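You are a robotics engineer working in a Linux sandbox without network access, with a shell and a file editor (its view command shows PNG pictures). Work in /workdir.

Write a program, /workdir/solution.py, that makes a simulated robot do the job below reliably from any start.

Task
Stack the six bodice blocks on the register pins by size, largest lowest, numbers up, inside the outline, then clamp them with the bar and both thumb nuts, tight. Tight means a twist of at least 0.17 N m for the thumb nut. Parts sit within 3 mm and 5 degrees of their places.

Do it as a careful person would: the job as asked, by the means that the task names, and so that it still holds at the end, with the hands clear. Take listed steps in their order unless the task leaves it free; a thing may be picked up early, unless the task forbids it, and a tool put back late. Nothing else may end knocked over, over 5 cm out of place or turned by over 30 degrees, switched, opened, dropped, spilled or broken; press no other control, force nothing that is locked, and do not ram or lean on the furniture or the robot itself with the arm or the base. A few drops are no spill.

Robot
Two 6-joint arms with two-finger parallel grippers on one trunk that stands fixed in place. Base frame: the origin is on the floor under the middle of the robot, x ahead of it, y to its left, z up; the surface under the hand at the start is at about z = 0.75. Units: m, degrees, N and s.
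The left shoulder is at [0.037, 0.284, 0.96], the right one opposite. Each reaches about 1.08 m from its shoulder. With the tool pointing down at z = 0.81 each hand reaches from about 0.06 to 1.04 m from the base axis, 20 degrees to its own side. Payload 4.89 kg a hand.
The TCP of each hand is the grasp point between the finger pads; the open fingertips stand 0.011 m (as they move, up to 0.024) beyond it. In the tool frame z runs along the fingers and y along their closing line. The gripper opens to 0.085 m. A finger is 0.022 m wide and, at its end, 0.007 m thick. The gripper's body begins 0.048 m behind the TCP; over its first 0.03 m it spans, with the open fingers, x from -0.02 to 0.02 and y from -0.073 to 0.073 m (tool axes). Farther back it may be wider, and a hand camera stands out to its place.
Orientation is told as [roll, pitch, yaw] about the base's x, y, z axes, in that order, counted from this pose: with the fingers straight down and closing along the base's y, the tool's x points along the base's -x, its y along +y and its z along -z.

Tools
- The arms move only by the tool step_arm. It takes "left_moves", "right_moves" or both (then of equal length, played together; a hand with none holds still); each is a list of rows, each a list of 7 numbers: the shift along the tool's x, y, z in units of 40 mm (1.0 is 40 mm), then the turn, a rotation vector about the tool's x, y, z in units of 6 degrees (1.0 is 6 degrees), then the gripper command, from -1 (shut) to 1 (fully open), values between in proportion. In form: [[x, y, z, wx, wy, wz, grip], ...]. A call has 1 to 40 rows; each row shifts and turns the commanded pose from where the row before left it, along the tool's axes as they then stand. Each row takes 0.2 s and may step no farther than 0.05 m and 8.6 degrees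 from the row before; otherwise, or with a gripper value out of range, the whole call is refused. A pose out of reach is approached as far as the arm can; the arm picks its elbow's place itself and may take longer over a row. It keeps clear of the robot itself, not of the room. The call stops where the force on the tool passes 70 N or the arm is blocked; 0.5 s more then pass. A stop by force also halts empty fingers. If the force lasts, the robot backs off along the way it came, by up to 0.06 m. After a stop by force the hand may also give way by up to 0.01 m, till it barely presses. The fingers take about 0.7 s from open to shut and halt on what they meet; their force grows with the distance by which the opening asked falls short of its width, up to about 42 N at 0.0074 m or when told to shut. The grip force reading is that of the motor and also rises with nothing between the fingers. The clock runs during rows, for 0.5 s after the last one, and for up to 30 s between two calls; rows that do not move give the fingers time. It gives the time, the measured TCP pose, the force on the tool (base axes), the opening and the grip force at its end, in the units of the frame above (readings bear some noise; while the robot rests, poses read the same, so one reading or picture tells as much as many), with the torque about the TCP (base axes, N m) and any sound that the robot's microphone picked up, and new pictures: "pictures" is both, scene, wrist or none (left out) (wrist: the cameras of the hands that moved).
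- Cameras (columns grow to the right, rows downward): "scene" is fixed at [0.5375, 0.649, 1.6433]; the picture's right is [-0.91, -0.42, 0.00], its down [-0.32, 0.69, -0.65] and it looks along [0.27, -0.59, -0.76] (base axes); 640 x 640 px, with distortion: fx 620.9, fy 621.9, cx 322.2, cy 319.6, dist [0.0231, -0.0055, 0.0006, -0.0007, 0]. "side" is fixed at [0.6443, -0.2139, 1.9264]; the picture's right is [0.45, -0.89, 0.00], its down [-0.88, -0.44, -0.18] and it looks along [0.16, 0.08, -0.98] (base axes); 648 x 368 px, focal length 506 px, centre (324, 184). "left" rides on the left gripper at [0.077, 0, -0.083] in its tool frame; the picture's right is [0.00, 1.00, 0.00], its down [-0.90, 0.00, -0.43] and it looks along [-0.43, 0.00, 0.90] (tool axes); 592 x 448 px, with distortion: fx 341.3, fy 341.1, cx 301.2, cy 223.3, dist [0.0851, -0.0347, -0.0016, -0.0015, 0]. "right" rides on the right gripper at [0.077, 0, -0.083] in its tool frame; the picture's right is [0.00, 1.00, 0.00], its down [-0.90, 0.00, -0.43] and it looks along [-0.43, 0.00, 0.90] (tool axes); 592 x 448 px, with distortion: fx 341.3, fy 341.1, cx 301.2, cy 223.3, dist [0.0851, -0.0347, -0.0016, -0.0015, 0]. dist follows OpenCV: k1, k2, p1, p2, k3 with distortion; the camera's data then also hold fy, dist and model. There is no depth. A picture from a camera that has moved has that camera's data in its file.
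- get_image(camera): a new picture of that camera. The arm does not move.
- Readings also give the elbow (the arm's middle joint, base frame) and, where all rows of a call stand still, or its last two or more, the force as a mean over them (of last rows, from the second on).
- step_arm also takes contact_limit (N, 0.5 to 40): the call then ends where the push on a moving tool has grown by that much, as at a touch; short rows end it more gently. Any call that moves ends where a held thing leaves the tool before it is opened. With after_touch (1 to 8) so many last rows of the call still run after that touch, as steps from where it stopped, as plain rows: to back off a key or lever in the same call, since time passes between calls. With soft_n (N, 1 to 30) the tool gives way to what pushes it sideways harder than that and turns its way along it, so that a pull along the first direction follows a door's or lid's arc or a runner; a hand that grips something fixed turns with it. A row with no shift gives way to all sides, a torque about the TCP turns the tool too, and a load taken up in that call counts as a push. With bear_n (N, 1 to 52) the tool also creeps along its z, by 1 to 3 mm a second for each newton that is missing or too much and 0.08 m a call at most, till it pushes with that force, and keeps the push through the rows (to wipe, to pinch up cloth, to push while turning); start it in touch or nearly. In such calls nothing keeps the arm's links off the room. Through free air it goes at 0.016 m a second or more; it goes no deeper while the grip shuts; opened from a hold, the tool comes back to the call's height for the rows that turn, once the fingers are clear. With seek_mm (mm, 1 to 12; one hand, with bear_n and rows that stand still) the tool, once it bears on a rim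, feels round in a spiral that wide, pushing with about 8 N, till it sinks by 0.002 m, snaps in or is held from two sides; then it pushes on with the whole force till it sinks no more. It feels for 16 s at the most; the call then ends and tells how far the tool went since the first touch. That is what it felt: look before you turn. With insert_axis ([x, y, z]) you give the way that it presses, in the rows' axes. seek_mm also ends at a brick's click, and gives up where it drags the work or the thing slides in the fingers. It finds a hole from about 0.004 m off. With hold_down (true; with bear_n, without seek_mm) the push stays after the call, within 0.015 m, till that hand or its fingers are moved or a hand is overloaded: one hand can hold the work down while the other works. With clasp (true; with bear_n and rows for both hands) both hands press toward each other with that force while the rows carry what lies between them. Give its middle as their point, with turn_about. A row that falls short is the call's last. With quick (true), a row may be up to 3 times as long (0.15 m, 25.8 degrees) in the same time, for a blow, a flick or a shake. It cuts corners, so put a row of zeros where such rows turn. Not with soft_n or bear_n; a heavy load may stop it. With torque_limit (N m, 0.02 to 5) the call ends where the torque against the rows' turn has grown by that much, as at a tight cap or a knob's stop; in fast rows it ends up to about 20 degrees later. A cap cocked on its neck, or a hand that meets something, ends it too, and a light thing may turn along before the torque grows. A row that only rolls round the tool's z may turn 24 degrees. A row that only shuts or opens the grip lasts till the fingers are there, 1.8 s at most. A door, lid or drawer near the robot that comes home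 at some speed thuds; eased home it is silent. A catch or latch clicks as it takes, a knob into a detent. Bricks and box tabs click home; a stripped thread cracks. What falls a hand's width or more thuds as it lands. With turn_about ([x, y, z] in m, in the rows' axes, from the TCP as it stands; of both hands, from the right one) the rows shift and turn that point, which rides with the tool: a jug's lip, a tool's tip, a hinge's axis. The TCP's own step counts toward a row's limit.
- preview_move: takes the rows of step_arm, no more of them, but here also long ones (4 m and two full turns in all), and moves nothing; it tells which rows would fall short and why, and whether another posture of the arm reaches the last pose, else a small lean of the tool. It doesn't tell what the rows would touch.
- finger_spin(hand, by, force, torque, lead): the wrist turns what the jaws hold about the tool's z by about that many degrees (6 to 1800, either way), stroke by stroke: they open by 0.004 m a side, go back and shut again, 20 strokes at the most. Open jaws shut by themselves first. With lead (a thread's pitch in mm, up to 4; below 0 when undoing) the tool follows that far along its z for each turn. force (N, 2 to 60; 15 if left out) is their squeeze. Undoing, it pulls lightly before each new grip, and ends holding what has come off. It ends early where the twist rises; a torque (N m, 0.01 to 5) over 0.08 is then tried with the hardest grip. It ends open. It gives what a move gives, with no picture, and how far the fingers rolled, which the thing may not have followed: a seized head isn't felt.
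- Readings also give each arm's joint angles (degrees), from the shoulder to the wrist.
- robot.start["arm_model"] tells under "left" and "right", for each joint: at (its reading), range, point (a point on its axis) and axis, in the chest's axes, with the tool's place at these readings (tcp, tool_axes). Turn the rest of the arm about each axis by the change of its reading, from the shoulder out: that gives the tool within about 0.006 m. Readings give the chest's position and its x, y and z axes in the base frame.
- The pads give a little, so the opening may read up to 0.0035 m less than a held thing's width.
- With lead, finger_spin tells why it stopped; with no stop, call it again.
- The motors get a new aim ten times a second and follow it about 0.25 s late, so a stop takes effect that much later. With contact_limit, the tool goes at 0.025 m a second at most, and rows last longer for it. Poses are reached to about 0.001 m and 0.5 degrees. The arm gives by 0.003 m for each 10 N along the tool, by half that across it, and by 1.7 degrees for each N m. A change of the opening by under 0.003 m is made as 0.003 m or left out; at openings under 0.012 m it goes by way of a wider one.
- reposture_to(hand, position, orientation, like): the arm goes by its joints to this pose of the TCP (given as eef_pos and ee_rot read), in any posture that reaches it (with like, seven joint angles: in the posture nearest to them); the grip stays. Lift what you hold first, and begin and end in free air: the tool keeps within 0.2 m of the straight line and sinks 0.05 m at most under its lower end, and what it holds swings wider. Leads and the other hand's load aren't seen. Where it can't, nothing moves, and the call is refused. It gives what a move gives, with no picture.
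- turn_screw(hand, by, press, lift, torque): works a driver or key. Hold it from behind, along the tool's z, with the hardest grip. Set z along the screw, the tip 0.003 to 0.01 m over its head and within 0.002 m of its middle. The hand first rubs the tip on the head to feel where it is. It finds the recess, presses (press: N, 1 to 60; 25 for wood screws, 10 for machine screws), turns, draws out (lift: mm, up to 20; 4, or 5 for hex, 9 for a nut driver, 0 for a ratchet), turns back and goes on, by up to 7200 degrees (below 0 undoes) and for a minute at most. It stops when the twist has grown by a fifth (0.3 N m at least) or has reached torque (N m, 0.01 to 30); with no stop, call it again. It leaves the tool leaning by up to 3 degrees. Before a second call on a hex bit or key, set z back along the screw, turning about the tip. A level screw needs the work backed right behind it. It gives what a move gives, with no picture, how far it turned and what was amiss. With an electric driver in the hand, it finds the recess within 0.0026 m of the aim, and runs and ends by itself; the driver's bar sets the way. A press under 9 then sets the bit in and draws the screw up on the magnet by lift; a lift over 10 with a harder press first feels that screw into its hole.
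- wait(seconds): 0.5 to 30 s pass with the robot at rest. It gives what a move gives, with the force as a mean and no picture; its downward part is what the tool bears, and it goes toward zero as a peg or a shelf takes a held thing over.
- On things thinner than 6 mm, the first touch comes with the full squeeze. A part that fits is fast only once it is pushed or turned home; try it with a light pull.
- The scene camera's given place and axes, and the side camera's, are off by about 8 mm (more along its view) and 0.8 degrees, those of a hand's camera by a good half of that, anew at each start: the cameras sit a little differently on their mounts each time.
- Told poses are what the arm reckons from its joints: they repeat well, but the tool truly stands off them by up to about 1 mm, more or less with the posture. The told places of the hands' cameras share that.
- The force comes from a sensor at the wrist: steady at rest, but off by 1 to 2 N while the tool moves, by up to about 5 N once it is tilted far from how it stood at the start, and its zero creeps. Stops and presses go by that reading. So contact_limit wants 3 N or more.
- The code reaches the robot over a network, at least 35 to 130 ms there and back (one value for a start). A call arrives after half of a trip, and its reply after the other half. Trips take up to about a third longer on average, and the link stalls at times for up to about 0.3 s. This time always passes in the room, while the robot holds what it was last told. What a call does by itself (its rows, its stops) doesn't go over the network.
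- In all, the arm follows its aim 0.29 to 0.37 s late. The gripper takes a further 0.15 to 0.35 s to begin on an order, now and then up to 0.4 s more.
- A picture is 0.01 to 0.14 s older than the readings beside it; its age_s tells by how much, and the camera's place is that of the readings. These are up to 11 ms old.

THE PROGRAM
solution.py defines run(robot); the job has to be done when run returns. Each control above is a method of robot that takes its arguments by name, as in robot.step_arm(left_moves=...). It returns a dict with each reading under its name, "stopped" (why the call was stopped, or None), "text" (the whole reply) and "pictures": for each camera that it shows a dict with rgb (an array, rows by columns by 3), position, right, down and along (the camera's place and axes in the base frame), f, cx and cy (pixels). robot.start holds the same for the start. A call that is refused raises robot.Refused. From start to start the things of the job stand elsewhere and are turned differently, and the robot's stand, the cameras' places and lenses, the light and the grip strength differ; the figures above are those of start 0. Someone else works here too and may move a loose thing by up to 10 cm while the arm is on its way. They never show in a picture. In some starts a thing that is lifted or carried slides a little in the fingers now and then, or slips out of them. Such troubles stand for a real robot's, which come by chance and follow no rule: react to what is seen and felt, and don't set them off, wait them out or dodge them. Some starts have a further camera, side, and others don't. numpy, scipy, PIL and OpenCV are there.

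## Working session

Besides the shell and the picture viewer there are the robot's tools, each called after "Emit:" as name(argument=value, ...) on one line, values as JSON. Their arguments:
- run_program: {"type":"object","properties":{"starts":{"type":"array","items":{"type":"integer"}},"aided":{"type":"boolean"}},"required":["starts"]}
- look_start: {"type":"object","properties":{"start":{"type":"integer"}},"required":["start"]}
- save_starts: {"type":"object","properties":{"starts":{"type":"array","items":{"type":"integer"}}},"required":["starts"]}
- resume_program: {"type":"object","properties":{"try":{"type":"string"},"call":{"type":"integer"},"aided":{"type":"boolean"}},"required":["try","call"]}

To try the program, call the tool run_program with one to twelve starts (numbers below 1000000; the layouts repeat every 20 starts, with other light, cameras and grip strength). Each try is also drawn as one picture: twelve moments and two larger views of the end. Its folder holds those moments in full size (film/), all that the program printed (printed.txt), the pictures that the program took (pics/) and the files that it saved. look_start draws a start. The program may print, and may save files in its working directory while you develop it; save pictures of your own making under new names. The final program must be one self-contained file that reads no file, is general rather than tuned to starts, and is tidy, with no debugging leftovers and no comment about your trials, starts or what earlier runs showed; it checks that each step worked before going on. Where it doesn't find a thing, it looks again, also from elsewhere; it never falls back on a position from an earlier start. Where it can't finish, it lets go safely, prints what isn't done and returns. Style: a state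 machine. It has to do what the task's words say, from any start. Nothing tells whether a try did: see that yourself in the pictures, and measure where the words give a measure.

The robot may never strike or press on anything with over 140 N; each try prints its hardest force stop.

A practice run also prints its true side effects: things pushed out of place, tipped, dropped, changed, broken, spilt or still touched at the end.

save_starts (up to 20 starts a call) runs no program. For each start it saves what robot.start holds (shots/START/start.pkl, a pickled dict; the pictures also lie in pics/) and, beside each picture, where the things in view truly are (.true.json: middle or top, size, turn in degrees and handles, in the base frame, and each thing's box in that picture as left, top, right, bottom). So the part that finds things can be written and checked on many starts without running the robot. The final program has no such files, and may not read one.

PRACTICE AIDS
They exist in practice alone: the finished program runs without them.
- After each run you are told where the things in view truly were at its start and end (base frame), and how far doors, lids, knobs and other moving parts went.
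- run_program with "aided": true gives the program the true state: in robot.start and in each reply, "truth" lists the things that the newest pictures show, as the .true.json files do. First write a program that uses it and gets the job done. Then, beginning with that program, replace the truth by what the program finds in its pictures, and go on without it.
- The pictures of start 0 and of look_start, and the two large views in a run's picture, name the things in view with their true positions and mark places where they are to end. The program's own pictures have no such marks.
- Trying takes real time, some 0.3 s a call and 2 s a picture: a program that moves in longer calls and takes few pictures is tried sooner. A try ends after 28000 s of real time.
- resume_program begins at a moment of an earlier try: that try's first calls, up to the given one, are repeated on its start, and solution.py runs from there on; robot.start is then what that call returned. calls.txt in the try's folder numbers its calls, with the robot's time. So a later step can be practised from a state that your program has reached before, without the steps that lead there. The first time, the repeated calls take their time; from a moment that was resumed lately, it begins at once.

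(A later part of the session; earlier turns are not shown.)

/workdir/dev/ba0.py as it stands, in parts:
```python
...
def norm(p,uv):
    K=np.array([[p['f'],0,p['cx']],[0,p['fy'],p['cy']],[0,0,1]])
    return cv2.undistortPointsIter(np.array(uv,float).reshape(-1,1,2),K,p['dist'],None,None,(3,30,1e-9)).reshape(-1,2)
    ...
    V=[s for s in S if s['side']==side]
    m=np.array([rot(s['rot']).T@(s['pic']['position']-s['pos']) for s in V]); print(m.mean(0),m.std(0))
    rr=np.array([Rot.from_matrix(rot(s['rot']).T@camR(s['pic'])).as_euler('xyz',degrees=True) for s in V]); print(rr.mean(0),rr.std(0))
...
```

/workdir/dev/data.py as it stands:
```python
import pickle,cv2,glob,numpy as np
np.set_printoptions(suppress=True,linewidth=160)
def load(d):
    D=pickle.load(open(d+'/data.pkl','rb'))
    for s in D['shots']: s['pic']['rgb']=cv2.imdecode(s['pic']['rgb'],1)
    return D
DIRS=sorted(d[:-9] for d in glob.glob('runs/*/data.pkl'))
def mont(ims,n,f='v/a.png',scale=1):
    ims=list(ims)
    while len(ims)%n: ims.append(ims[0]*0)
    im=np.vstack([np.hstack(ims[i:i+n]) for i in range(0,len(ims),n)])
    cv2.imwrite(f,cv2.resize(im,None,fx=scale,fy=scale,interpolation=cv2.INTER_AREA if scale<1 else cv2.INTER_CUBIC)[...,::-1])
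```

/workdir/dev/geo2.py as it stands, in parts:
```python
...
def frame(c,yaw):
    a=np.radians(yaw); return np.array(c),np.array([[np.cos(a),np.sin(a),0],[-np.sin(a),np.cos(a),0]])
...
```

```bash
cd /workdir; cat > dev/p1_geometry.py <<'E'
"""Stacks six graded bodice blocks on the register pins and clamps them with the bar and two nuts.

Everything is found with the hand cameras, which are first calibrated on whatever texture they see.
The work itself is the state machine in Job. Lengths are in metres, angles in degrees, and poses are
4 x 4 matrices in the base frame.
"""
import itertools

import cv2
import numpy as np
from scipy.optimize import least_squares
from scipy.spatial.transform import Rotation

MM = 0.001
UP = np.array([0.0, 0.0, 1.0])
TABLE_Z = 0.75
BOARD_Z = TABLE_Z + 9 * MM


# ---------------------------------------------------------------------------------------------
# Poses
# ---------------------------------------------------------------------------------------------

def pose(position=(0, 0, 0), rpy=(0, 0, 0)):
    T = np.eye(4)
    T[:3, :3] = Rotation.from_euler("xyz", rpy, degrees=True).as_matrix()
    T[:3, 3] = position
    return T


TOOL_DOWN = np.diag([-1.0, 1.0, -1.0, 1.0])


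def tool_pose(position, rpy):
    return pose(position, rpy) @ TOOL_DOWN


def tool_rpy(T):
    return Rotation.from_matrix((T @ TOOL_DOWN)[:3, :3]).as_euler("xyz", degrees=True)


def inv(T):
    return np.linalg.inv(T)


def apply(T, points):
    return np.asarray(points) @ T[:3, :3].T + T[:3, 3]


def shifted(T, offset):
    moved = T.copy()
    moved[:3, 3] += offset
    return moved


def nudged(T, change):
    """T shifted by change[:3] and turned about its own origin by the rotation vector change[3:]."""
    moved = shifted(T, change[:3])
    moved[:3, :3] = Rotation.from_rotvec(change[3:]).as_matrix() @ T[:3, :3]
    return moved


def difference(A, B):
    """The change that nudges B into A."""
    return np.r_[A[:3, 3] - B[:3, 3], Rotation.from_matrix(A[:3, :3] @ B[:3, :3].T).as_rotvec()]


def distance(A, B):
    """How far two poses are apart: (metres, degrees)."""
    change = difference(A, B)
    return np.linalg.norm(change[:3]), np.degrees(np.linalg.norm(change[3:]))


def gap(A, B):
    """The horizontal distance between two poses."""
    return np.linalg.norm(A[:2, 3] - B[:2, 3])


def yaw_of(T):
    return np.degrees(np.arctan2(T[1, 0], T[0, 0]))


def tilt_of(T):
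    return np.degrees(np.arccos(np.clip(T[2, 2], -1, 1)))


def levelled(T):
    return pose(T[:3, 3], (0, 0, yaw_of(T)))


def unit(v):
    return v / np.maximum(np.linalg.norm(v, axis=-1, keepdims=True), 1e-12)


def wrap(angle):
    return (angle + 180) % 360 - 180


# ---------------------------------------------------------------------------------------------
# The parts. Each has its origin on its top face, midway between its holes or pins, with z up.
# edges(eye) gives the points, tangents and kinds of the edges to be seen from that eye point.
# ---------------------------------------------------------------------------------------------

RIM, HOLE, LINE = 0, 1, 2
PINS = np.array([[0, -27, 0], [0, 27, 0]]) * MM
PIN_HEIGHT = 54 * MM
PIN_RADIUS = 3 * MM


def trace(corners, z=0.0, spacing=2.5 * MM):
    """Points and tangents along a closed polygon."""
    points, tangents = [], []
    for a, b in zip(corners, np.roll(corners, -1, axis=0)):
        n = max(1, int(np.linalg.norm(b - a) / spacing))
        for share in (np.arange(n) + 1) / (n + 1):
            points.append([*(a + share * (b - a)), z])
            tangents.append([*unit(b - a), 0])
    return np.array(points), np.array(tangents)


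def circle(centre, radius, n):
    angle = 2 * np.pi * np.arange(n) / n
    cos, sin = np.cos(angle), np.sin(angle)
    return centre + radius * np.c_[cos, sin, 0 * cos], np.c_[-sin, cos, 0 * cos]


def flanks(centre, radius, heights, eye):
    """The two outline edges of an upright cylinder."""
    to_eye = eye[:2] - centre[:2]
    bearing = np.arctan2(to_eye[1], to_eye[0])
    half = np.arccos(min(1.0, radius / max(np.linalg.norm(to_eye), 1e-9)))
    points = [centre + [radius * np.cos(a), radius * np.sin(a), z]
              for a in (bearing - half, bearing + half) for z in heights]
    return np.array(points), np.tile(UP, (len(points), 1))


def gather(*groups):
    return (np.vstack([g[0] for g in groups]), np.vstack([g[1] for g in groups]),
            np.concatenate([np.full(len(g[0]), g[2]) for g in groups]))


def rectangle(x0, y0, x1, y1):
    return np.array([[x0, y0], [x1, y0], [x1, y1], [x0, y1]]) * MM


class Slab:
    """A flat part with a polygon for its outline and two holes for the pins."""

    def __init__(self, name, outline, thickness, hole_radius):
        self.name, self.outline, self.thickness = name, outline, thickness
        self.rim = trace(outline)
        self.holes = [circle(pin, hole_radius, 16) + (HOLE,) for pin in PINS]
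        self.middle = np.r_[(outline.min(0) + outline.max(0)) / 2, -thickness / 2]

    def edges(self, eye):
        points, tangents = self.rim
        sight = eye - points
        wall = np.sum(np.cross(tangents, UP) * sight, axis=1) * self.thickness / np.sum(sight ** 2, axis=1)
        top = (wall < 0.001) | (wall > 0.012)
        foot = wall >= 0.001
        return gather((points[top], tangents[top], RIM),
                      (points[foot] - UP * self.thickness, tangents[foot], RIM), *self.holes)

    def pattern(self):
        return gather(trace(self.outline, spacing=5 * MM) + (RIM,), *[(p[::4], t[::4], k) for p, t, k in self.holes])


class Block(Slab):
    SHAPE = np.array([[0, 0], [0.45, 0], [0.897, 0.019], [0.997, 0.558], [0.878, 0.583], [0.787, 0.638],
                      [0.748, 0.718], [0.767, 0.82], [0.848, 0.927], [0.398, 0.997], [0.373, 0.929],
                      [0.299, 0.877], [0.165, 0.841], [0, 0.831]])

    def __init__(self, size):
        grade = (size - 8) / 2
        outline = self.SHAPE * [45 + 3 * grade, 98 + 4 * grade] - [16 + 0.74 * grade, 40.75 + 1.42 * grade]
        super().__init__(f"block {size}", outline * MM, 6 * MM, 3.45 * MM)
        left, (right, underarm) = self.outline[0, 0], self.outline[3]
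        self.width = right - left
        self.grip_point = np.array([(left + right) / 2, underarm, 0])


class Bar(Slab):
    def __init__(self):
        super().__init__("clamp bar", rectangle(-7.8, -36.8, 7.8, 36.8), 8 * MM, 3.75 * MM)
        self.width = 16 * MM
        self.grip_point = np.zeros(3)


class Plate:
    """The register plate with its drawn outline and its two pins."""
    name = "register plate"
    thickness = 16 * MM
    outline = rectangle(-54.3, -72.1, 75.3, 77.5)
    middle = np.r_[outline.mean(0), -thickness / 2]
    DRAWING = np.array([[-21.5, -50.7], [6.9, -50.7], [35.1, -48.3], [41.4, 17.8], [33.6, 20.9], [28.1, 27.6],
                        [25.6, 37.2], [26.8, 49.2], [31.9, 63.1], [3.7, 71.5], [1.9, 63.0], [-2.5, 56.9],
                        [-10.7, 52.6], [-21.5, 51.3]]) * MM

    def __init__(self):
        self.rim = trace(self.outline, -1 * MM, 5 * MM)
        self.drawing = trace(self.DRAWING) + (LINE,)

    def edges(self, eye):
        points, tangents = self.rim
        far = np.sum(np.cross(tangents, UP) * (eye - points), axis=1) < 0
        pins = [flanks(pin, PIN_RADIUS, np.arange(40, 53, 2) * MM, eye) + (HOLE,) for pin in PINS]
        return gather((points[far], tangents[far], RIM), self.drawing, *pins)

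    def pattern(self):
        return gather(trace(self.outline, spacing=12 * MM) + (RIM,), trace(self.DRAWING, spacing=7 * MM) + (LINE,))


class Nut:
    """A thumb nut: a knurled head on a narrower collar."""
    name = "thumb nut"
    thickness, head, radius, collar, bore = np.array([14, 10, 11.7, 6.7, 3.1]) * MM
    width = 24 * MM
    middle = np.array([0, 0, -head / 2])
    outline = circle(0, radius, 12)[0][:, :2]

    def inside(self, points, margin=0.3 * MM):
        r, z = np.linalg.norm(points[..., :2], axis=-1), points[..., 2]
        return (z < -margin) & (((z > margin - self.head) & (r < self.radius - margin))
                                | ((z > margin - self.thickness) & (r < self.collar - margin)))

    def edges(self, eye):
        axis = np.zeros(3)
        points, tangents, kinds = gather(
            circle(axis, self.radius, 36) + (RIM,),
            circle(-UP * self.head, self.radius, 36) + (RIM,),
            circle(-UP * self.thickness, self.collar, 20) + (RIM,),
            circle(axis, self.bore, 14) + (HOLE,),
            circle(-UP * self.thickness, self.bore, 14) + (HOLE,),
            flanks(axis, self.radius, np.array([-2, -4, -6, -8]) * MM, eye) + (RIM,),
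            flanks(axis, self.collar, np.array([-11.3, -12.7]) * MM, eye) + (RIM,))
        steps = np.array([1, 2, 3, 5, 7, 10, 14, 18, 22])[:, None, None] * MM
        seen = ~self.inside(points + steps * unit(eye - points)).any(axis=0)
        if np.hypot(*eye[:2]) < 0.25 * abs(eye[2]):
            seen &= tangents[:, 2] == 0
        return points[seen], tangents[seen], kinds[seen]


BLOCKS = [Block(size) for size in (18, 16, 14, 12, 10, 8)]
BAR, PLATE, NUT = Bar(), Plate(), Nut()
LAYERS = BLOCKS + [BAR]


def seat_height(part):
    """How high the top of a layer lies above the plate when it is in its place."""
    return sum(layer.thickness for layer in LAYERS[:LAYERS.index(part) + 1])


def corners(part, T):
    """The top and the bottom ring of a part's outline."""
    return [apply(T, np.c_[part.outline, np.full(len(part.outline), z)]) for z in (0, -part.thickness)]


def fingertip(opening):
    """How far the fingertips stand beyond the TCP at this opening."""
    return np.interp(opening / MM, [0, 16, 24, 32, 45, 60.5, 70.3, 85.3],
                     [23.7, 24, 23.6, 23.2, 21.5, 18.8, 16, 10.8]) * MM


def finger_hulls(opening):
    """Point clouds in the tool frame whose convex hulls cover the two fingers."""
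    half, tip = opening / 2, fingertip(opening)
    sections = [(tip, 0.012, half - 0.001, half + 0.009), (tip - 0.03, 0.014, half - 0.001, half + 0.016),
                (tip - 0.04, 0.02, half - 0.001, half + 0.03), (-0.05, 0.02, min(half, 0.012), 0.07)]
    rings = [[(x, y, z) for x in (-dx, dx) for y in (y0, y1)] for z, dx, y0, y1 in sections]
    return [np.array(a + b) * [1, side, 1] for a, b in zip(rings, rings[1:]) for side in (-1, 1)]

E
cat > dev/p2_vision.py <<'E'

# ---------------------------------------------------------------------------------------------
# Seeing
# ---------------------------------------------------------------------------------------------

class View:
    """One picture of a hand camera, with the pose of the tool when it was taken."""

    def __init__(self, picture, tool, opening, mount):
        self.rgb = np.ascontiguousarray(picture["rgb"])
        self.lab = cv2.GaussianBlur(cv2.cvtColor(self.rgb.astype(np.float32) / 255, cv2.COLOR_RGB2Lab), (0, 0), 0.7)
        self.focal = np.array([picture["f"], picture.get("fy", picture["f"])])
        self.centre = np.array([picture["cx"], picture["cy"]])
        self.dist = np.array(picture.get("dist", np.zeros(5)), float)
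        self.tool, self.opening = tool, opening
        self.set_mount(mount)

    def set_mount(self, mount):
        self.camera = self.tool @ mount
        self.eye = self.camera[:3, 3]
        self.clear = np.ones(self.rgb.shape[:2], np.uint8)
        for hull in finger_hulls(self.opening):
            pixels = self.project(apply(self.tool, hull)).astype(np.int32)
            cv2.fillConvexPoly(self.clear, cv2.convexHull(pixels), 0)

    def project(self, points):
        local = (points - self.eye) @ self.camera[:3, :3]
        depth = np.maximum(local[..., 2], 1e-3)
        x, y = local[..., 0] / depth, local[..., 1] / depth
        k1, k2, p1, p2, k3 = self.dist
        r2 = np.minimum(x * x + y * y, 1.6)
        gain = 1 + r2 * (k1 + r2 * (k2 + r2 * k3))
        x, y = np.clip(x, -9, 9), np.clip(y, -9, 9)
        return np.stack([x * gain + 2 * p1 * x * y + p2 * (r2 + 2 * x * x),
                         y * gain + 2 * p2 * x * y + p1 * (r2 + 2 * y * y)], axis=-1) * self.focal + self.centre

    def rays(self, pixels):
        """Directions of pixels in the camera's own frame."""
        flat = (np.asarray(pixels, float).reshape(-1, 1, 2) - self.centre) / self.focal
        flat = cv2.undistortPoints(flat, np.eye(3), self.dist).reshape(-1, 2)
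        return np.c_[flat, np.ones(len(flat))]

    def on_plane(self, pixels, z):
        rays = self.rays(pixels) @ self.camera[:3, :3].T
        return self.eye + rays * ((z - self.eye[2]) / np.minimum(rays[:, 2], -0.05))[:, None]

    def sample(self, image, pixels, mode=cv2.INTER_LINEAR):
        """The image's values at a two-dimensional array of pixels; 0 outside it."""
        return cv2.remap(image, pixels.astype(np.float32), None, mode)

    def uncovered(self, things=(), margin=5):
        """The mask of pixels hidden neither by the fingers nor by these (part, pose) pairs."""
        mask = self.clear.copy()
        for part, T in things:
            top, bottom = (np.rint(self.project(ring)).astype(np.int32) for ring in corners(part, T))
            walls = np.stack([top, np.roll(top, 1, axis=0), np.roll(bottom, 1, axis=0), bottom], axis=1)
            for polygon in [top, *walls]:
                cv2.fillPoly(mask, [polygon], 0)
        return cv2.erode(mask, np.ones((margin, margin)), borderValue=0)

    def shows(self, points, things=()):
        return self.sample(self.uncovered(things), self.project(points)[None], cv2.INTER_NEAREST)[0] > 0


def told_mount(picture, tool):
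    camera = np.eye(4)
    axes = np.array([picture["right"], picture["down"], picture["along"]], float).T
    camera[:3, :3] = Rotation.from_matrix(axes).as_matrix()
    camera[:3, 3] = picture["position"]
    return inv(tool) @ camera


def calibrate(views, mount):
    """The camera's true place on the tool: the one at which rays to like features meet. None if unsure."""
    sift = cv2.SIFT_create(nfeatures=900, contrastThreshold=0.015)
    features = []
    for view in views:
        keys, codes = sift.detectAndCompute(cv2.cvtColor(view.rgb, cv2.COLOR_RGB2GRAY), view.uncovered(margin=41))
        if len(keys) > 1:
            # SIFT counts its pixels a quarter off.
            features.append((view, view.rays(np.array([k.pt for k in keys]) - 0.25), codes))
    tools, rays = [], []
    for (view_a, rays_a, codes_a), (view_b, rays_b, codes_b) in itertools.combinations(features, 2):
        if np.linalg.norm(view_a.eye - view_b.eye) > 0.04:
            matches = [m for m, rival in cv2.BFMatcher().knnMatch(codes_a, codes_b, k=2)
                       if m.distance < 0.7 * rival.distance]
            for m in sorted(matches, key=lambda m: m.distance)[:120]:
                tools.append([view_a.tool, view_b.tool])
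                rays.append([rays_a[m.queryIdx], rays_b[m.trainIdx]])
    if len(rays) < 150:
        return None
    tools, rays = np.array(tools), np.array(rays)

    def meetings(change):
        cameras = tools @ nudged(mount, change)
        a, b = np.einsum("nkij,nkj->kni", cameras[..., :3, :3], rays)
        base, normal = cameras[:, 1, :3, 3] - cameras[:, 0, :3, 3], np.cross(a, b)
        depth = np.sum(np.cross(base, b) * normal, axis=1) / np.sum(normal ** 2, axis=1)
        return np.sum(base * unit(normal), axis=1), cameras[:, 0, 2, 3] + depth * a[:, 2]

    change = np.zeros(6)
    miss, height = meetings(change)
    good = (abs(miss) < 0.03) & (abs(height - TABLE_Z - 0.02) < 0.07)
    for scale in (3 * MM, 1 * MM, 0.3 * MM):
        change = least_squares(lambda c: meetings(c)[0][good], change, loss="cauchy", f_scale=scale, x_scale=MM).x
    if np.sum(good & (abs(meetings(change)[0]) < 0.5 * MM)) < max(120, 0.4 * good.sum()):
        return None
    return nudged(mount, change)


def find_edges(view, mask, part, T, reach):
    """Looks across each of the part's visible edges, up to reach pixels, for an edge in the picture.

    Gives the model points, the edges' normals in the picture, the pixels found, their contrast, the
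    kinds of the edges, and the share of the part that is in sight."""
    local, tangents, kinds = part.edges(apply(inv(T), view.eye))
    pixels = view.project(apply(T, local))
    along = unit(view.project(apply(T, local + 0.2 * MM * tangents)) - pixels)
    seen = view.sample(mask, pixels[None], cv2.INTER_NEAREST)[0] > 0
    if not seen.any():
        return None
    local, pixels, along, kinds = local[seen], pixels[seen], along[seen], kinds[seen]
    normals = along[:, ::-1] * [1, -1]
    offsets = np.arange(-reach - 2.5, reach + 2.6, 0.5)
    line = pixels[:, None] + offsets[:, None] * normals[:, None]
    profile = sum(view.sample(view.lab, line + side * along[:, None]) for side in (-1, 0, 1)) / 3
    step = np.linalg.norm(profile[:, 6:-2] - profile[:, 2:-6], axis=2)
    ridge = profile[:, 4:-4, 0] - (profile[:, 8:, 0] + profile[:, :-8, 0]) / 2
    response = np.where((kinds == LINE)[:, None], ridge, step)
    before, here, after = response[:, :-2], response[:, 1:-1], response[:, 2:]
    offsets = offsets[5:-5]
    peaks = np.where((here >= before) & (here > after), np.maximum(here, 0), 0)
    best = np.argmax(np.sqrt(peaks) * np.exp(-0.5 * (offsets / reach) ** 2), axis=1)
    rows = np.arange(len(best))
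    a, b, c = before[rows, best], here[rows, best], after[rows, best]
    offset = offsets[best] + 0.25 * np.clip((c - a) / np.maximum(2 * b - a - c, 1e-6), -1, 1)
    return local, normals, pixels + offset[:, None] * normals, peaks[rows, best], kinds, seen.mean()


class Fit:
    """A part's pose, with the share of its edges (support) and of its holes that the pictures bear out."""

    def __init__(self, part, T, support=0.0, holes=0.0, in_sight=0.0):
        self.part, self.pose = part, T
        self.support, self.holes, self.in_sight = support, holes, in_sight
        self.score = 0.7 * support + 0.3 * holes


def fit(part, T, views, slack=(5, 5, 3), reach=8, hidden=(), polish=True):
    """Fits the part's pose to the edges in the views, starting from T.

    slack tells how uncertain T is: (sideways in mm, in height in mm, in tilt in degrees)."""
    start = T
    sigma = np.r_[np.array([slack[0], slack[0], slack[1]]) * MM, np.radians([slack[2], slack[2], 10])]
    masks = [view.uncovered(hidden) for view in views]

    def measure(reach):
        found = [(view, find_edges(view, mask, part, T, reach)) for view, mask in zip(views, masks)]
        return [(view, edges) for view, edges in found if edges]

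    def misses(T):
        return np.concatenate([np.sum((view.project(apply(T, e[0])) - e[2]) * e[1], axis=1) for view, e in found])

    for reach in [r for r in (16, 12, 8, 5, 3) if r <= reach] + [2, 2] * polish:
        found = measure(reach)
        if not found:
            return Fit(part, start)
        trust = np.clip(np.concatenate([e[3] for _, e in found]) / 8, 0, 1)
        slope = np.array([misses(nudged(T, 1e-5 * axis)) - misses(T) for axis in np.eye(6)]).T / 1e-5
        for width in (0.6 * reach, 0.35 * reach, 0.2 * reach):
            miss = misses(T)
            weight = trust / (1 + (miss / width) ** 2) ** 2 / max(1.0, width) ** 2
            normal = slope.T @ (slope * weight[:, None]) + np.diag(sigma ** -2)
            T = nudged(T, -np.linalg.solve(normal, slope.T @ (weight * miss) + difference(T, start) / sigma ** 2))
    found = measure(2)
    if not found:
        return Fit(part, start)
    contrast, kinds = (np.concatenate([e[i] for _, e in found]) for i in (3, 4))
    borne = np.clip(contrast / 2 - 1, 0, 1) * np.exp(-0.5 * (misses(T) / 0.8) ** 2)
    holes = borne[kinds == HOLE].sum() / max(8, np.sum(kinds == HOLE))
    return Fit(part, T, borne.mean(), holes, max(e[5] for _, e in found))


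class Map:
    """A square grid on a level plane, onto which pictures are laid."""

    def __init__(self, low, high, z, cell):
        self.low, self.z, self.cell = np.array(low), z, cell
        x, y = (np.arange(a, b, cell) for a, b in zip(low, high))
        self.points = np.stack([*np.meshgrid(x, y), np.full((len(y), len(x)), z)], axis=-1)

    def lay(self, view, image, mask):
        pixels = view.project(self.points)
        return view.sample(image, pixels), view.sample(mask, pixels, cv2.INTER_NEAREST)


def guesses(part, view, z, count, hidden=(), near=None):
    """Level poses at height z at which the part's outline best matches the picture's edge directions."""
    height, width = view.clear.shape
    ground = view.on_plane([(0, 0), (width, 0), (0, height), (width, height)], z)[:, :2]
    middle, half = (view.eye[:2], 0.36) if near is None else (near[:2], 0.2)
    low, high = np.maximum(ground.min(0), middle - half), np.minimum(ground.max(0), middle + half)
    if np.any(high - low < 0.05):
        return []
    grid = Map(low, high, z - 2 * MM, 1 * MM)
    lab, clear = grid.lay(view, view.lab, view.uncovered(hidden, 9))
    tensor = np.sum((cv2.Sobel(lab, -1, 1, 0) + 1j * cv2.Sobel(lab, -1, 0, 1)) ** 2, axis=2) / 64
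    tensor *= cv2.erode(clear, np.ones((3, 3))) / (abs(tensor) + 12)
    bins, pad = 12, 56
    field = [cv2.GaussianBlur(np.real(tensor * np.exp(-2j * np.pi * k / bins)).astype(np.float32), (0, 0), 1.6)
             for k in range(bins)]
    field = [np.pad(f[::2, ::2], pad) for f in field]
    rows, columns = clear[::2, ::2].shape
    points, tangents, _ = part.pattern()
    best, best_yaw = np.zeros((2, rows, columns), np.float32)
    for yaw in range(0, 180 if part is BAR else 360, 5):
        cells = np.rint(apply(pose(rpy=(0, 0, yaw)), points)[:, :2] / (2 * MM)).astype(int) + pad
        normal = np.degrees(np.arctan2(tangents[:, 1], tangents[:, 0])) + yaw + 90
        score = np.zeros_like(best)
        for (x, y), k in zip(cells, np.rint(normal / 180 * bins).astype(int) % bins):
            score += field[k][y:y + rows, x:x + columns]
        best_yaw[score > best] = yaw
        np.maximum(best, score, out=best)
    found = []
    for _ in range(count):
        y, x = np.unravel_index(np.argmax(best), best.shape)
        if best[y, x] < 0.12 * len(points):
            break
        found.append(pose([*grid.points[2 * y, 2 * x, :2], z], (0, 0, best_yaw[y, x])))
        cv2.circle(best, (int(x), int(y)), 6, 0, -1)
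    return found

E
cat > dev/lib.py <<'E'
import glob,time
for f in sorted(glob.glob('dev/p[0-9]_*.py')): exec(open(f).read())
exec(open('dev/data.py').read())
def mkviews(shots,side,tags=None,mount=None):
    S=[s for s in shots if s['side']==side]
    if mount is None:
        ms=[told_mount(s['pic'],tool_pose(s['pos'],s['rot'])) for s in S]; mount=nudged(ms[0],np.mean([difference(m,ms[0]) for m in ms],0))
    V=[]
    for s in S:
        if tags and s['tag'] not in tags: continue
        v=View(s['pic'],tool_pose(s['pos'],s['rot']),s['w'],mount); v.s=s; V.append(v)
    return V,mount
def draw(view,fits,scale=2,mask=True):
    im=cv2.resize(view.rgb,None,fx=scale,fy=scale,interpolation=cv2.INTER_CUBIC)
    if mask: cv2.drawContours(im,cv2.findContours(cv2.resize(view.clear,None,fx=scale,fy=scale),cv2.RETR_LIST,cv2.CHAIN_APPROX_NONE)[0],-1,(0,255,255),1)
    for part,T in fits:
        for p in view.project(apply(T,part.edges(apply(inv(T),view.eye))[0])):
            cv2.circle(im,tuple(np.rint((p+.5)*scale-.5).astype(int).tolist()),1,(255,0,255),-1)
    return im
def ps(T): return f"{(T[:3,3]*1000).round(1)} yaw {yaw_of(T):.1f} tilt {tilt_of(T):.1f}"
E
cat > dev/t1.py <<'E'
exec(open('dev/lib.py').read())
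M={}
for d in DIRS:
    D=load(d)
    for side in('left','right'):
        V,m=mkviews(D['shots'],side,['cal']); t=time.time(); m2=calibrate(V,m); c=difference(m2,m); M[d,side]=m2
        print(d,side,(c[:3]*1000).round(2),np.degrees(c[3:]).round(2),round(time.time()-t,1),'s', (m[:3,3]*1000).round(2))
        for v in V: v.set_mount(m2)
        for t in D['truth']:
            if t['name']!='bodice block': continue
            b=BLOCKS[round((0.118-t['size'][1])/0.004)]
            T=pose(t['centre'],(0,0,t['yaw']))@pose(-b.middle)
            F=[fit(b,T,[v]) for v in V]; F=[f for f in F if f.in_sight>0.95]
            if len(F)<4: continue
            e=np.array([difference(f.pose,T) for f in F])*np.r_[[1000]*3,[57.3]*3]
            print('   ',b.name,len(F),'mean',e.mean(0).round(2),'sd',e.std(0).round(2),'sup',round(min(f.support for f in F),2),round(min(f.holes for f in F),2))
pickle.dump(M,open('dev/mounts.pkl','wb'))
E
python3 dev/t1.py
```

```text
runs/007_start21 left [-98.52   0.21 206.5 ] [ 10.76   5.09 -11.64] 0.8 s [ 77.1   -0.24 -84.03]
runs/007_start21 right [-99.34  -0.12 207.77] [ 18.25   8.05 -53.27] 0.7 s [ 77.37   0.04 -83.88]
runs/007_start23 left [-99.45   0.23 210.35] [ 59.8  -56.16   0.82] 0.9 s [ 77.3   -0.12 -83.97]
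runs/007_start23 right [-98.1    0.23 206.87] [ 10.13   9.7  -21.58] 1.1 s [ 76.7   -0.08 -84.27]
runs/007_start26 left [-98.66   0.02 207.4 ] [-42.97  -1.33 128.78] 1.0 s [ 76.87   0.31 -84.05]
runs/007_start26 right [-10.89   2.29  22.64] [-0.38 -0.07  0.13] 0.6 s [ 77.13  -0.09 -84.18]
    block 16 7 mean [-0.45 -1.33  1.07  0.36  0.05  0.46] sd [2.84 2.   4.67 1.89 1.48 1.07] sup 0.33 0.02
    block 8 9 mean [ 1.1   0.86 -2.8  -0.04 -0.05  0.12] sd [3.07 1.67 2.9  2.42 1.3  0.53] sup 0.39 0.02
runs/007_start34 left [-16.06  -4.56  33.5 ] [-0.21  0.28 -0.31] 1.0 s [ 76.95   0.35 -84.13]
    block 14 5 mean [ 1.74  1.02 -1.4   0.54  0.16  0.1 ] sd [0.6  1.25 1.55 1.72 0.61 1.26] sup 0.16 0.08
runs/007_start34 right [-98.52  -0.1  208.52] [  6.67   8.17 -13.26] 0.7 s [ 77.18  -0.12 -84.38]
runs/007_start35 left [-99.7    0.34 209.6 ] [-30.21  10.56  52.25] 0.7 s [ 77.3   -0.04 -84.01]
runs/007_start35 right [-96.86   2.37 201.58] [-3.36  3.87 53.46] 0.7 s [ 76.7   -0.26 -84.24]
runs/007_start36 left [-98.22  -0.19 207.48] [-0.88  5.88  9.88] 0.8 s [ 76.68   0.24 -84.22]
runs/007_start36 right [-99.79   0.4  211.44] [-51.78  22.07 164.24] 1.0 s [ 77.2    0.13 -84.37]
```

```bash
cd /workdir; ls -la . dev runs; cat dev/p1_geometry.py
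```

```text
.:
total 40
drwxr-xr-x  8 agent agent 4096 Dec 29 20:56 .
drwxr-xr-x 22 root  root  4096 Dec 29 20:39 ..
drwxr-xr-x  2 agent agent 4096 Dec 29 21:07 dev
drwxr-xr-x  2 agent agent 4096 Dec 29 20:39 pics
drwxr-xr-x 13 agent agent 4096 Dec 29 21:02 runs
drwxr-xr-x 22 agent agent 4096 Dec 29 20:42 shots
-rw-r--r--  1 agent agent 3715 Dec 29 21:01 solution.py
drwxr-xr-x  3 agent agent 4096 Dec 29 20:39 start0
-rw-r--r--  1 agent agent  728 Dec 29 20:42 summ.py
drwxr-xr-x  2 agent agent 4096 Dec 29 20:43 v

dev:
total 34304
drwxr-xr-x 2 agent agent     4096 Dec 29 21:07 .
drwxr-xr-x 8 agent agent     4096 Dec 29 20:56 ..
-rw-r--r-- 1 agent agent     3650 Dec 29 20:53 ba0.py
-rw-r--r-- 1 agent agent     2431 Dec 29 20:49 base0.py
-rw-r--r-- 1 agent agent 35043621 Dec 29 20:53 cal0.pkl
-rw-r--r-- 1 agent agent      582 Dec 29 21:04 data.py
-rw-r--r-- 1 agent agent     1257 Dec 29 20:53 geo.py
-rw-r--r-- 1 agent agent     3061 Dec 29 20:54 geo2.py
-rw-r--r-- 1 agent agent      372 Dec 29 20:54 geo3.py
-rw-r--r-- 1 agent agent     1696 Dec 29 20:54 geo4.py
-rw-r--r-- 1 agent agent     1934 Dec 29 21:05 ik0.py
-rw-r--r-- 1 agent agent     1129 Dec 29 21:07 lib.py
-rw-r--r-- 1 agent agent      404 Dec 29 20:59 mont.py
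-rw-r--r-- 1 agent agent     2227 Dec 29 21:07 mounts.pkl
-rw-r--r-- 1 agent agent    10115 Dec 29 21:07 p1_geometry.py
-rw-r--r-- 1 agent agent    11913 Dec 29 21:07 p2_vision.py
-rw-r--r-- 1 agent agent      969 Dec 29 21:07 t1.py

runs:
total 52
drwxr-xr-x 13 agent agent 4096 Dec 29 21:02 .
drwxr-xr-x  8 agent agent 4096 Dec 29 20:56 ..
drwxr-xr-x  4 agent agent 4096 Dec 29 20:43 002_start0
drwxr-xr-x  4 agent agent 4096 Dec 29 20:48 003_start0
drwxr-xr-x  4 agent agent 4096 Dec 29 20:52 004_start0
drwxr-xr-x  4 agent agent 4096 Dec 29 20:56 005_start0
drwxr-xr-x  4 agent agent 4096 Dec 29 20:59 006_start0
drwxr-xr-x  4 agent agent 4096 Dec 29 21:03 007_start21
drwxr-xr-x  4 agent agent 4096 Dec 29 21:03 007_start23
drwxr-xr-x  4 agent agent 4096 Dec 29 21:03 007_start26
drwxr-xr-x  4 agent agent 4096 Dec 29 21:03 007_start34
drwxr-xr-x  4 agent agent 4096 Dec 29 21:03 007_start35
drwxr-xr-x  4 agent agent 4096 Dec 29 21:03 007_start36
"""Stacks six graded bodice blocks on the register pins and clamps them with the bar and two nuts.

Everything is found with the hand cameras, which are first calibrated on whatever texture they see.
The work itself is the state machine in Job. Lengths are in metres, angles in degrees, and poses are
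4 x 4 matrices in the base frame.
"""
import itertools

import cv2
import numpy as np
from scipy.optimize import least_squares
from scipy.spatial.transform import Rotation

MM = 0.001
UP = np.array([0.0, 0.0, 1.0])
TABLE_Z = 0.75
BOARD_Z = TABLE_Z + 9 * MM


# ---------------------------------------------------------------------------------------------
# Poses
# ---------------------------------------------------------------------------------------------

def pose(position=(0, 0, 0), rpy=(0, 0, 0)):
    T = np.eye(4)
    T[:3, :3] = Rotation.from_euler("xyz", rpy, degrees=True).as_matrix()
    T[:3, 3] = position
    return T


TOOL_DOWN = np.diag([-1.0, 1.0, -1.0, 1.0])


def tool_pose(position, rpy):
    return pose(position, rpy) @ TOOL_DOWN


def tool_rpy(T):
    return Rotation.from_matrix((T @ TOOL_DOWN)[:3, :3]).as_euler("xyz", degrees=True)


def inv(T):
    return np.linalg.inv(T)


def apply(T, points):
    return np.asarray(points) @ T[:3, :3].T + T[:3, 3]


def shifted(T, offset):
    moved = T.copy()
    moved[:3, 3] += offset
    return moved


def nudged(T, change):
    """T shifted by change[:3] and turned about its own origin by the rotation vector change[3:]."""
    moved = shifted(T, change[:3])
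    moved[:3, :3] = Rotation.from_rotvec(change[3:]).as_matrix() @ T[:3, :3]
    return moved


def difference(A, B):
    """The change that nudges B into A."""
    return np.r_[A[:3, 3] - B[:3, 3], Rotation.from_matrix(A[:3, :3] @ B[:3, :3].T).as_rotvec()]


def distance(A, B):
    """How far two poses are apart: (metres, degrees)."""
    change = difference(A, B)
    return np.linalg.norm(change[:3]), np.degrees(np.linalg.norm(change[3:]))


def gap(A, B):
    """The horizontal distance between two poses."""
    return np.linalg.norm(A[:2, 3] - B[:2, 3])


def yaw_of(T):
    return np.degrees(np.arctan2(T[1, 0], T[0, 0]))


def tilt_of(T):
    return np.degrees(np.arccos(np.clip(T[2, 2], -1, 1)))


def levelled(T):
    return pose(T[:3, 3], (0, 0, yaw_of(T)))


def unit(v):
    return v / np.maximum(np.linalg.norm(v, axis=-1, keepdims=True), 1e-12)


def wrap(angle):
    return (angle + 180) % 360 - 180


# ---------------------------------------------------------------------------------------------
# The parts. Each has its origin on its top face, midway between its holes or pins, with z up.
# edges(eye) gives the points, tangents and kinds of the edges to be seen from that eye point.
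# ---------------------------------------------------------------------------------------------

RIM, HOLE, LINE = 0, 1, 2
PINS = np.array([[0, -27, 0], [0, 27, 0]]) * MM
PIN_HEIGHT = 54 * MM
PIN_RADIUS = 3 * MM


def trace(corners, z=0.0, spacing=2.5 * MM):
    """Points and tangents along a closed polygon."""
    points, tangents = [], []
    for a, b in zip(corners, np.roll(corners, -1, axis=0)):
        n = max(1, int(np.linalg.norm(b - a) / spacing))
        for share in (np.arange(n) + 1) / (n + 1):
            points.append([*(a + share * (b - a)), z])
            tangents.append([*unit(b - a), 0])
    return np.array(points), np.array(tangents)


def circle(centre, radius, n):
    angle = 2 * np.pi * np.arange(n) / n
    cos, sin = np.cos(angle), np.sin(angle)
    return centre + radius * np.c_[cos, sin, 0 * cos], np.c_[-sin, cos, 0 * cos]


def flanks(centre, radius, heights, eye):
    """The two outline edges of an upright cylinder."""
    to_eye = eye[:2] - centre[:2]
    bearing = np.arctan2(to_eye[1], to_eye[0])
    half = np.arccos(min(1.0, radius / max(np.linalg.norm(to_eye), 1e-9)))
    points = [centre + [radius * np.cos(a), radius * np.sin(a), z]
              for a in (bearing - half, bearing + half) for z in heights]
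    return np.array(points), np.tile(UP, (len(points), 1))


def gather(*groups):
    return (np.vstack([g[0] for g in groups]), np.vstack([g[1] for g in groups]),
            np.concatenate([np.full(len(g[0]), g[2]) for g in groups]))


def rectangle(x0, y0, x1, y1):
    return np.array([[x0, y0], [x1, y0], [x1, y1], [x0, y1]]) * MM


class Slab:
    """A flat part with a polygon for its outline and two holes for the pins."""

    def __init__(self, name, outline, thickness, hole_radius):
        self.name, self.outline, self.thickness = name, outline, thickness
        self.rim = trace(outline)
        self.holes = [circle(pin, hole_radius, 16) + (HOLE,) for pin in PINS]
        self.middle = np.r_[(outline.min(0) + outline.max(0)) / 2, -thickness / 2]

    def edges(self, eye):
        points, tangents = self.rim
        sight = eye - points
        wall = np.sum(np.cross(tangents, UP) * sight, axis=1) * self.thickness / np.sum(sight ** 2, axis=1)
        top = (wall < 0.001) | (wall > 0.012)
        foot = wall >= 0.001
        return gather((points[top], tangents[top], RIM),
                      (points[foot] - UP * self.thickness, tangents[foot], RIM), *self.holes)

    def pattern(self):
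        return gather(trace(self.outline, spacing=5 * MM) + (RIM,), *[(p[::4], t[::4], k) for p, t, k in self.holes])


class Block(Slab):
    SHAPE = np.array([[0, 0], [0.45, 0], [0.897, 0.019], [0.997, 0.558], [0.878, 0.583], [0.787, 0.638],
                      [0.748, 0.718], [0.767, 0.82], [0.848, 0.927], [0.398, 0.997], [0.373, 0.929],
                      [0.299, 0.877], [0.165, 0.841], [0, 0.831]])

    def __init__(self, size):
        grade = (size - 8) / 2
        outline = self.SHAPE * [45 + 3 * grade, 98 + 4 * grade] - [16 + 0.74 * grade, 40.75 + 1.42 * grade]
        super().__init__(f"block {size}", outline * MM, 6 * MM, 3.45 * MM)
        left, (right, underarm) = self.outline[0, 0], self.outline[3]
        self.width = right - left
        self.grip_point = np.array([(left + right) / 2, underarm, 0])


class Bar(Slab):
    def __init__(self):
        super().__init__("clamp bar", rectangle(-7.8, -36.8, 7.8, 36.8), 8 * MM, 3.75 * MM)
        self.width = 16 * MM
        self.grip_point = np.zeros(3)


class Plate:
    """The register plate with its drawn outline and its two pins."""
    name = "register plate"
    thickness = 16 * MM
    outline = rectangle(-54.3, -72.1, 75.3, 77.5)
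    middle = np.r_[outline.mean(0), -thickness / 2]
    DRAWING = np.array([[-21.5, -50.7], [6.9, -50.7], [35.1, -48.3], [41.4, 17.8], [33.6, 20.9], [28.1, 27.6],
                        [25.6, 37.2], [26.8, 49.2], [31.9, 63.1], [3.7, 71.5], [1.9, 63.0], [-2.5, 56.9],
                        [-10.7, 52.6], [-21.5, 51.3]]) * MM

    def __init__(self):
        self.rim = trace(self.outline, -1 * MM, 5 * MM)
        self.drawing = trace(self.DRAWING) + (LINE,)

    def edges(self, eye):
        points, tangents = self.rim
        far = np.sum(np.cross(tangents, UP) * (eye - points), axis=1) < 0
        pins = [flanks(pin, PIN_RADIUS, np.arange(40, 53, 2) * MM, eye) + (HOLE,) for pin in PINS]
        return gather((points[far], tangents[far], RIM), self.drawing, *pins)

    def pattern(self):
        return gather(trace(self.outline, spacing=12 * MM) + (RIM,), trace(self.DRAWING, spacing=7 * MM) + (LINE,))


class Nut:
    """A thumb nut: a knurled head on a narrower collar."""
    name = "thumb nut"
    thickness, head, radius, collar, bore = np.array([14, 10, 11.7, 6.7, 3.1]) * MM
    width = 24 * MM
    middle = np.array([0, 0, -head / 2])
    outline = circle(0, radius, 12)[0][:, :2]

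    def inside(self, points, margin=0.3 * MM):
        r, z = np.linalg.norm(points[..., :2], axis=-1), points[..., 2]
        return (z < -margin) & (((z > margin - self.head) & (r < self.radius - margin))
                                | ((z > margin - self.thickness) & (r < self.collar - margin)))

    def edges(self, eye):
        axis = np.zeros(3)
        points, tangents, kinds = gather(
            circle(axis, self.radius, 36) + (RIM,),
            circle(-UP * self.head, self.radius, 36) + (RIM,),
            circle(-UP * self.thickness, self.collar, 20) + (RIM,),
            circle(axis, self.bore, 14) + (HOLE,),
            circle(-UP * self.thickness, self.bore, 14) + (HOLE,),
            flanks(axis, self.radius, np.array([-2, -4, -6, -8]) * MM, eye) + (RIM,),
            flanks(axis, self.collar, np.array([-11.3, -12.7]) * MM, eye) + (RIM,))
        steps = np.array([1, 2, 3, 5, 7, 10, 14, 18, 22])[:, None, None] * MM
        seen = ~self.inside(points + steps * unit(eye - points)).any(axis=0)
        if np.hypot(*eye[:2]) < 0.25 * abs(eye[2]):
            seen &= tangents[:, 2] == 0
        return points[seen], tangents[seen], kinds[seen]


BLOCKS = [Block(size) for size in (18, 16, 14, 12, 10, 8)]
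BAR, PLATE, NUT = Bar(), Plate(), Nut()
LAYERS = BLOCKS + [BAR]


def seat_height(part):
    """How high the top of a layer lies above the plate when it is in its place."""
    return sum(layer.thickness for layer in LAYERS[:LAYERS.index(part) + 1])


def corners(part, T):
    """The top and the bottom ring of a part's outline."""
    return [apply(T, np.c_[part.outline, np.full(len(part.outline), z)]) for z in (0, -part.thickness)]


def fingertip(opening):
    """How far the fingertips stand beyond the TCP at this opening."""
    return np.interp(opening / MM, [0, 16, 24, 32, 45, 60.5, 70.3, 85.3],
                     [23.7, 24, 23.6, 23.2, 21.5, 18.8, 16, 10.8]) * MM


def finger_hulls(opening):
    """Point clouds in the tool frame whose convex hulls cover the two fingers."""
    half, tip = opening / 2, fingertip(opening)
    sections = [(tip, 0.012, half - 0.001, half + 0.009), (tip - 0.03, 0.014, half - 0.001, half + 0.016),
                (tip - 0.04, 0.02, half - 0.001, half + 0.03), (-0.05, 0.02, min(half, 0.012), 0.07)]
    rings = [[(x, y, z) for x in (-dx, dx) for y in (y0, y1)] for z, dx, y0, y1 in sections]
    return [np.array(a + b) * [1, side, 1] for a, b in zip(rings, rings[1:]) for side in (-1, 1)]
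```

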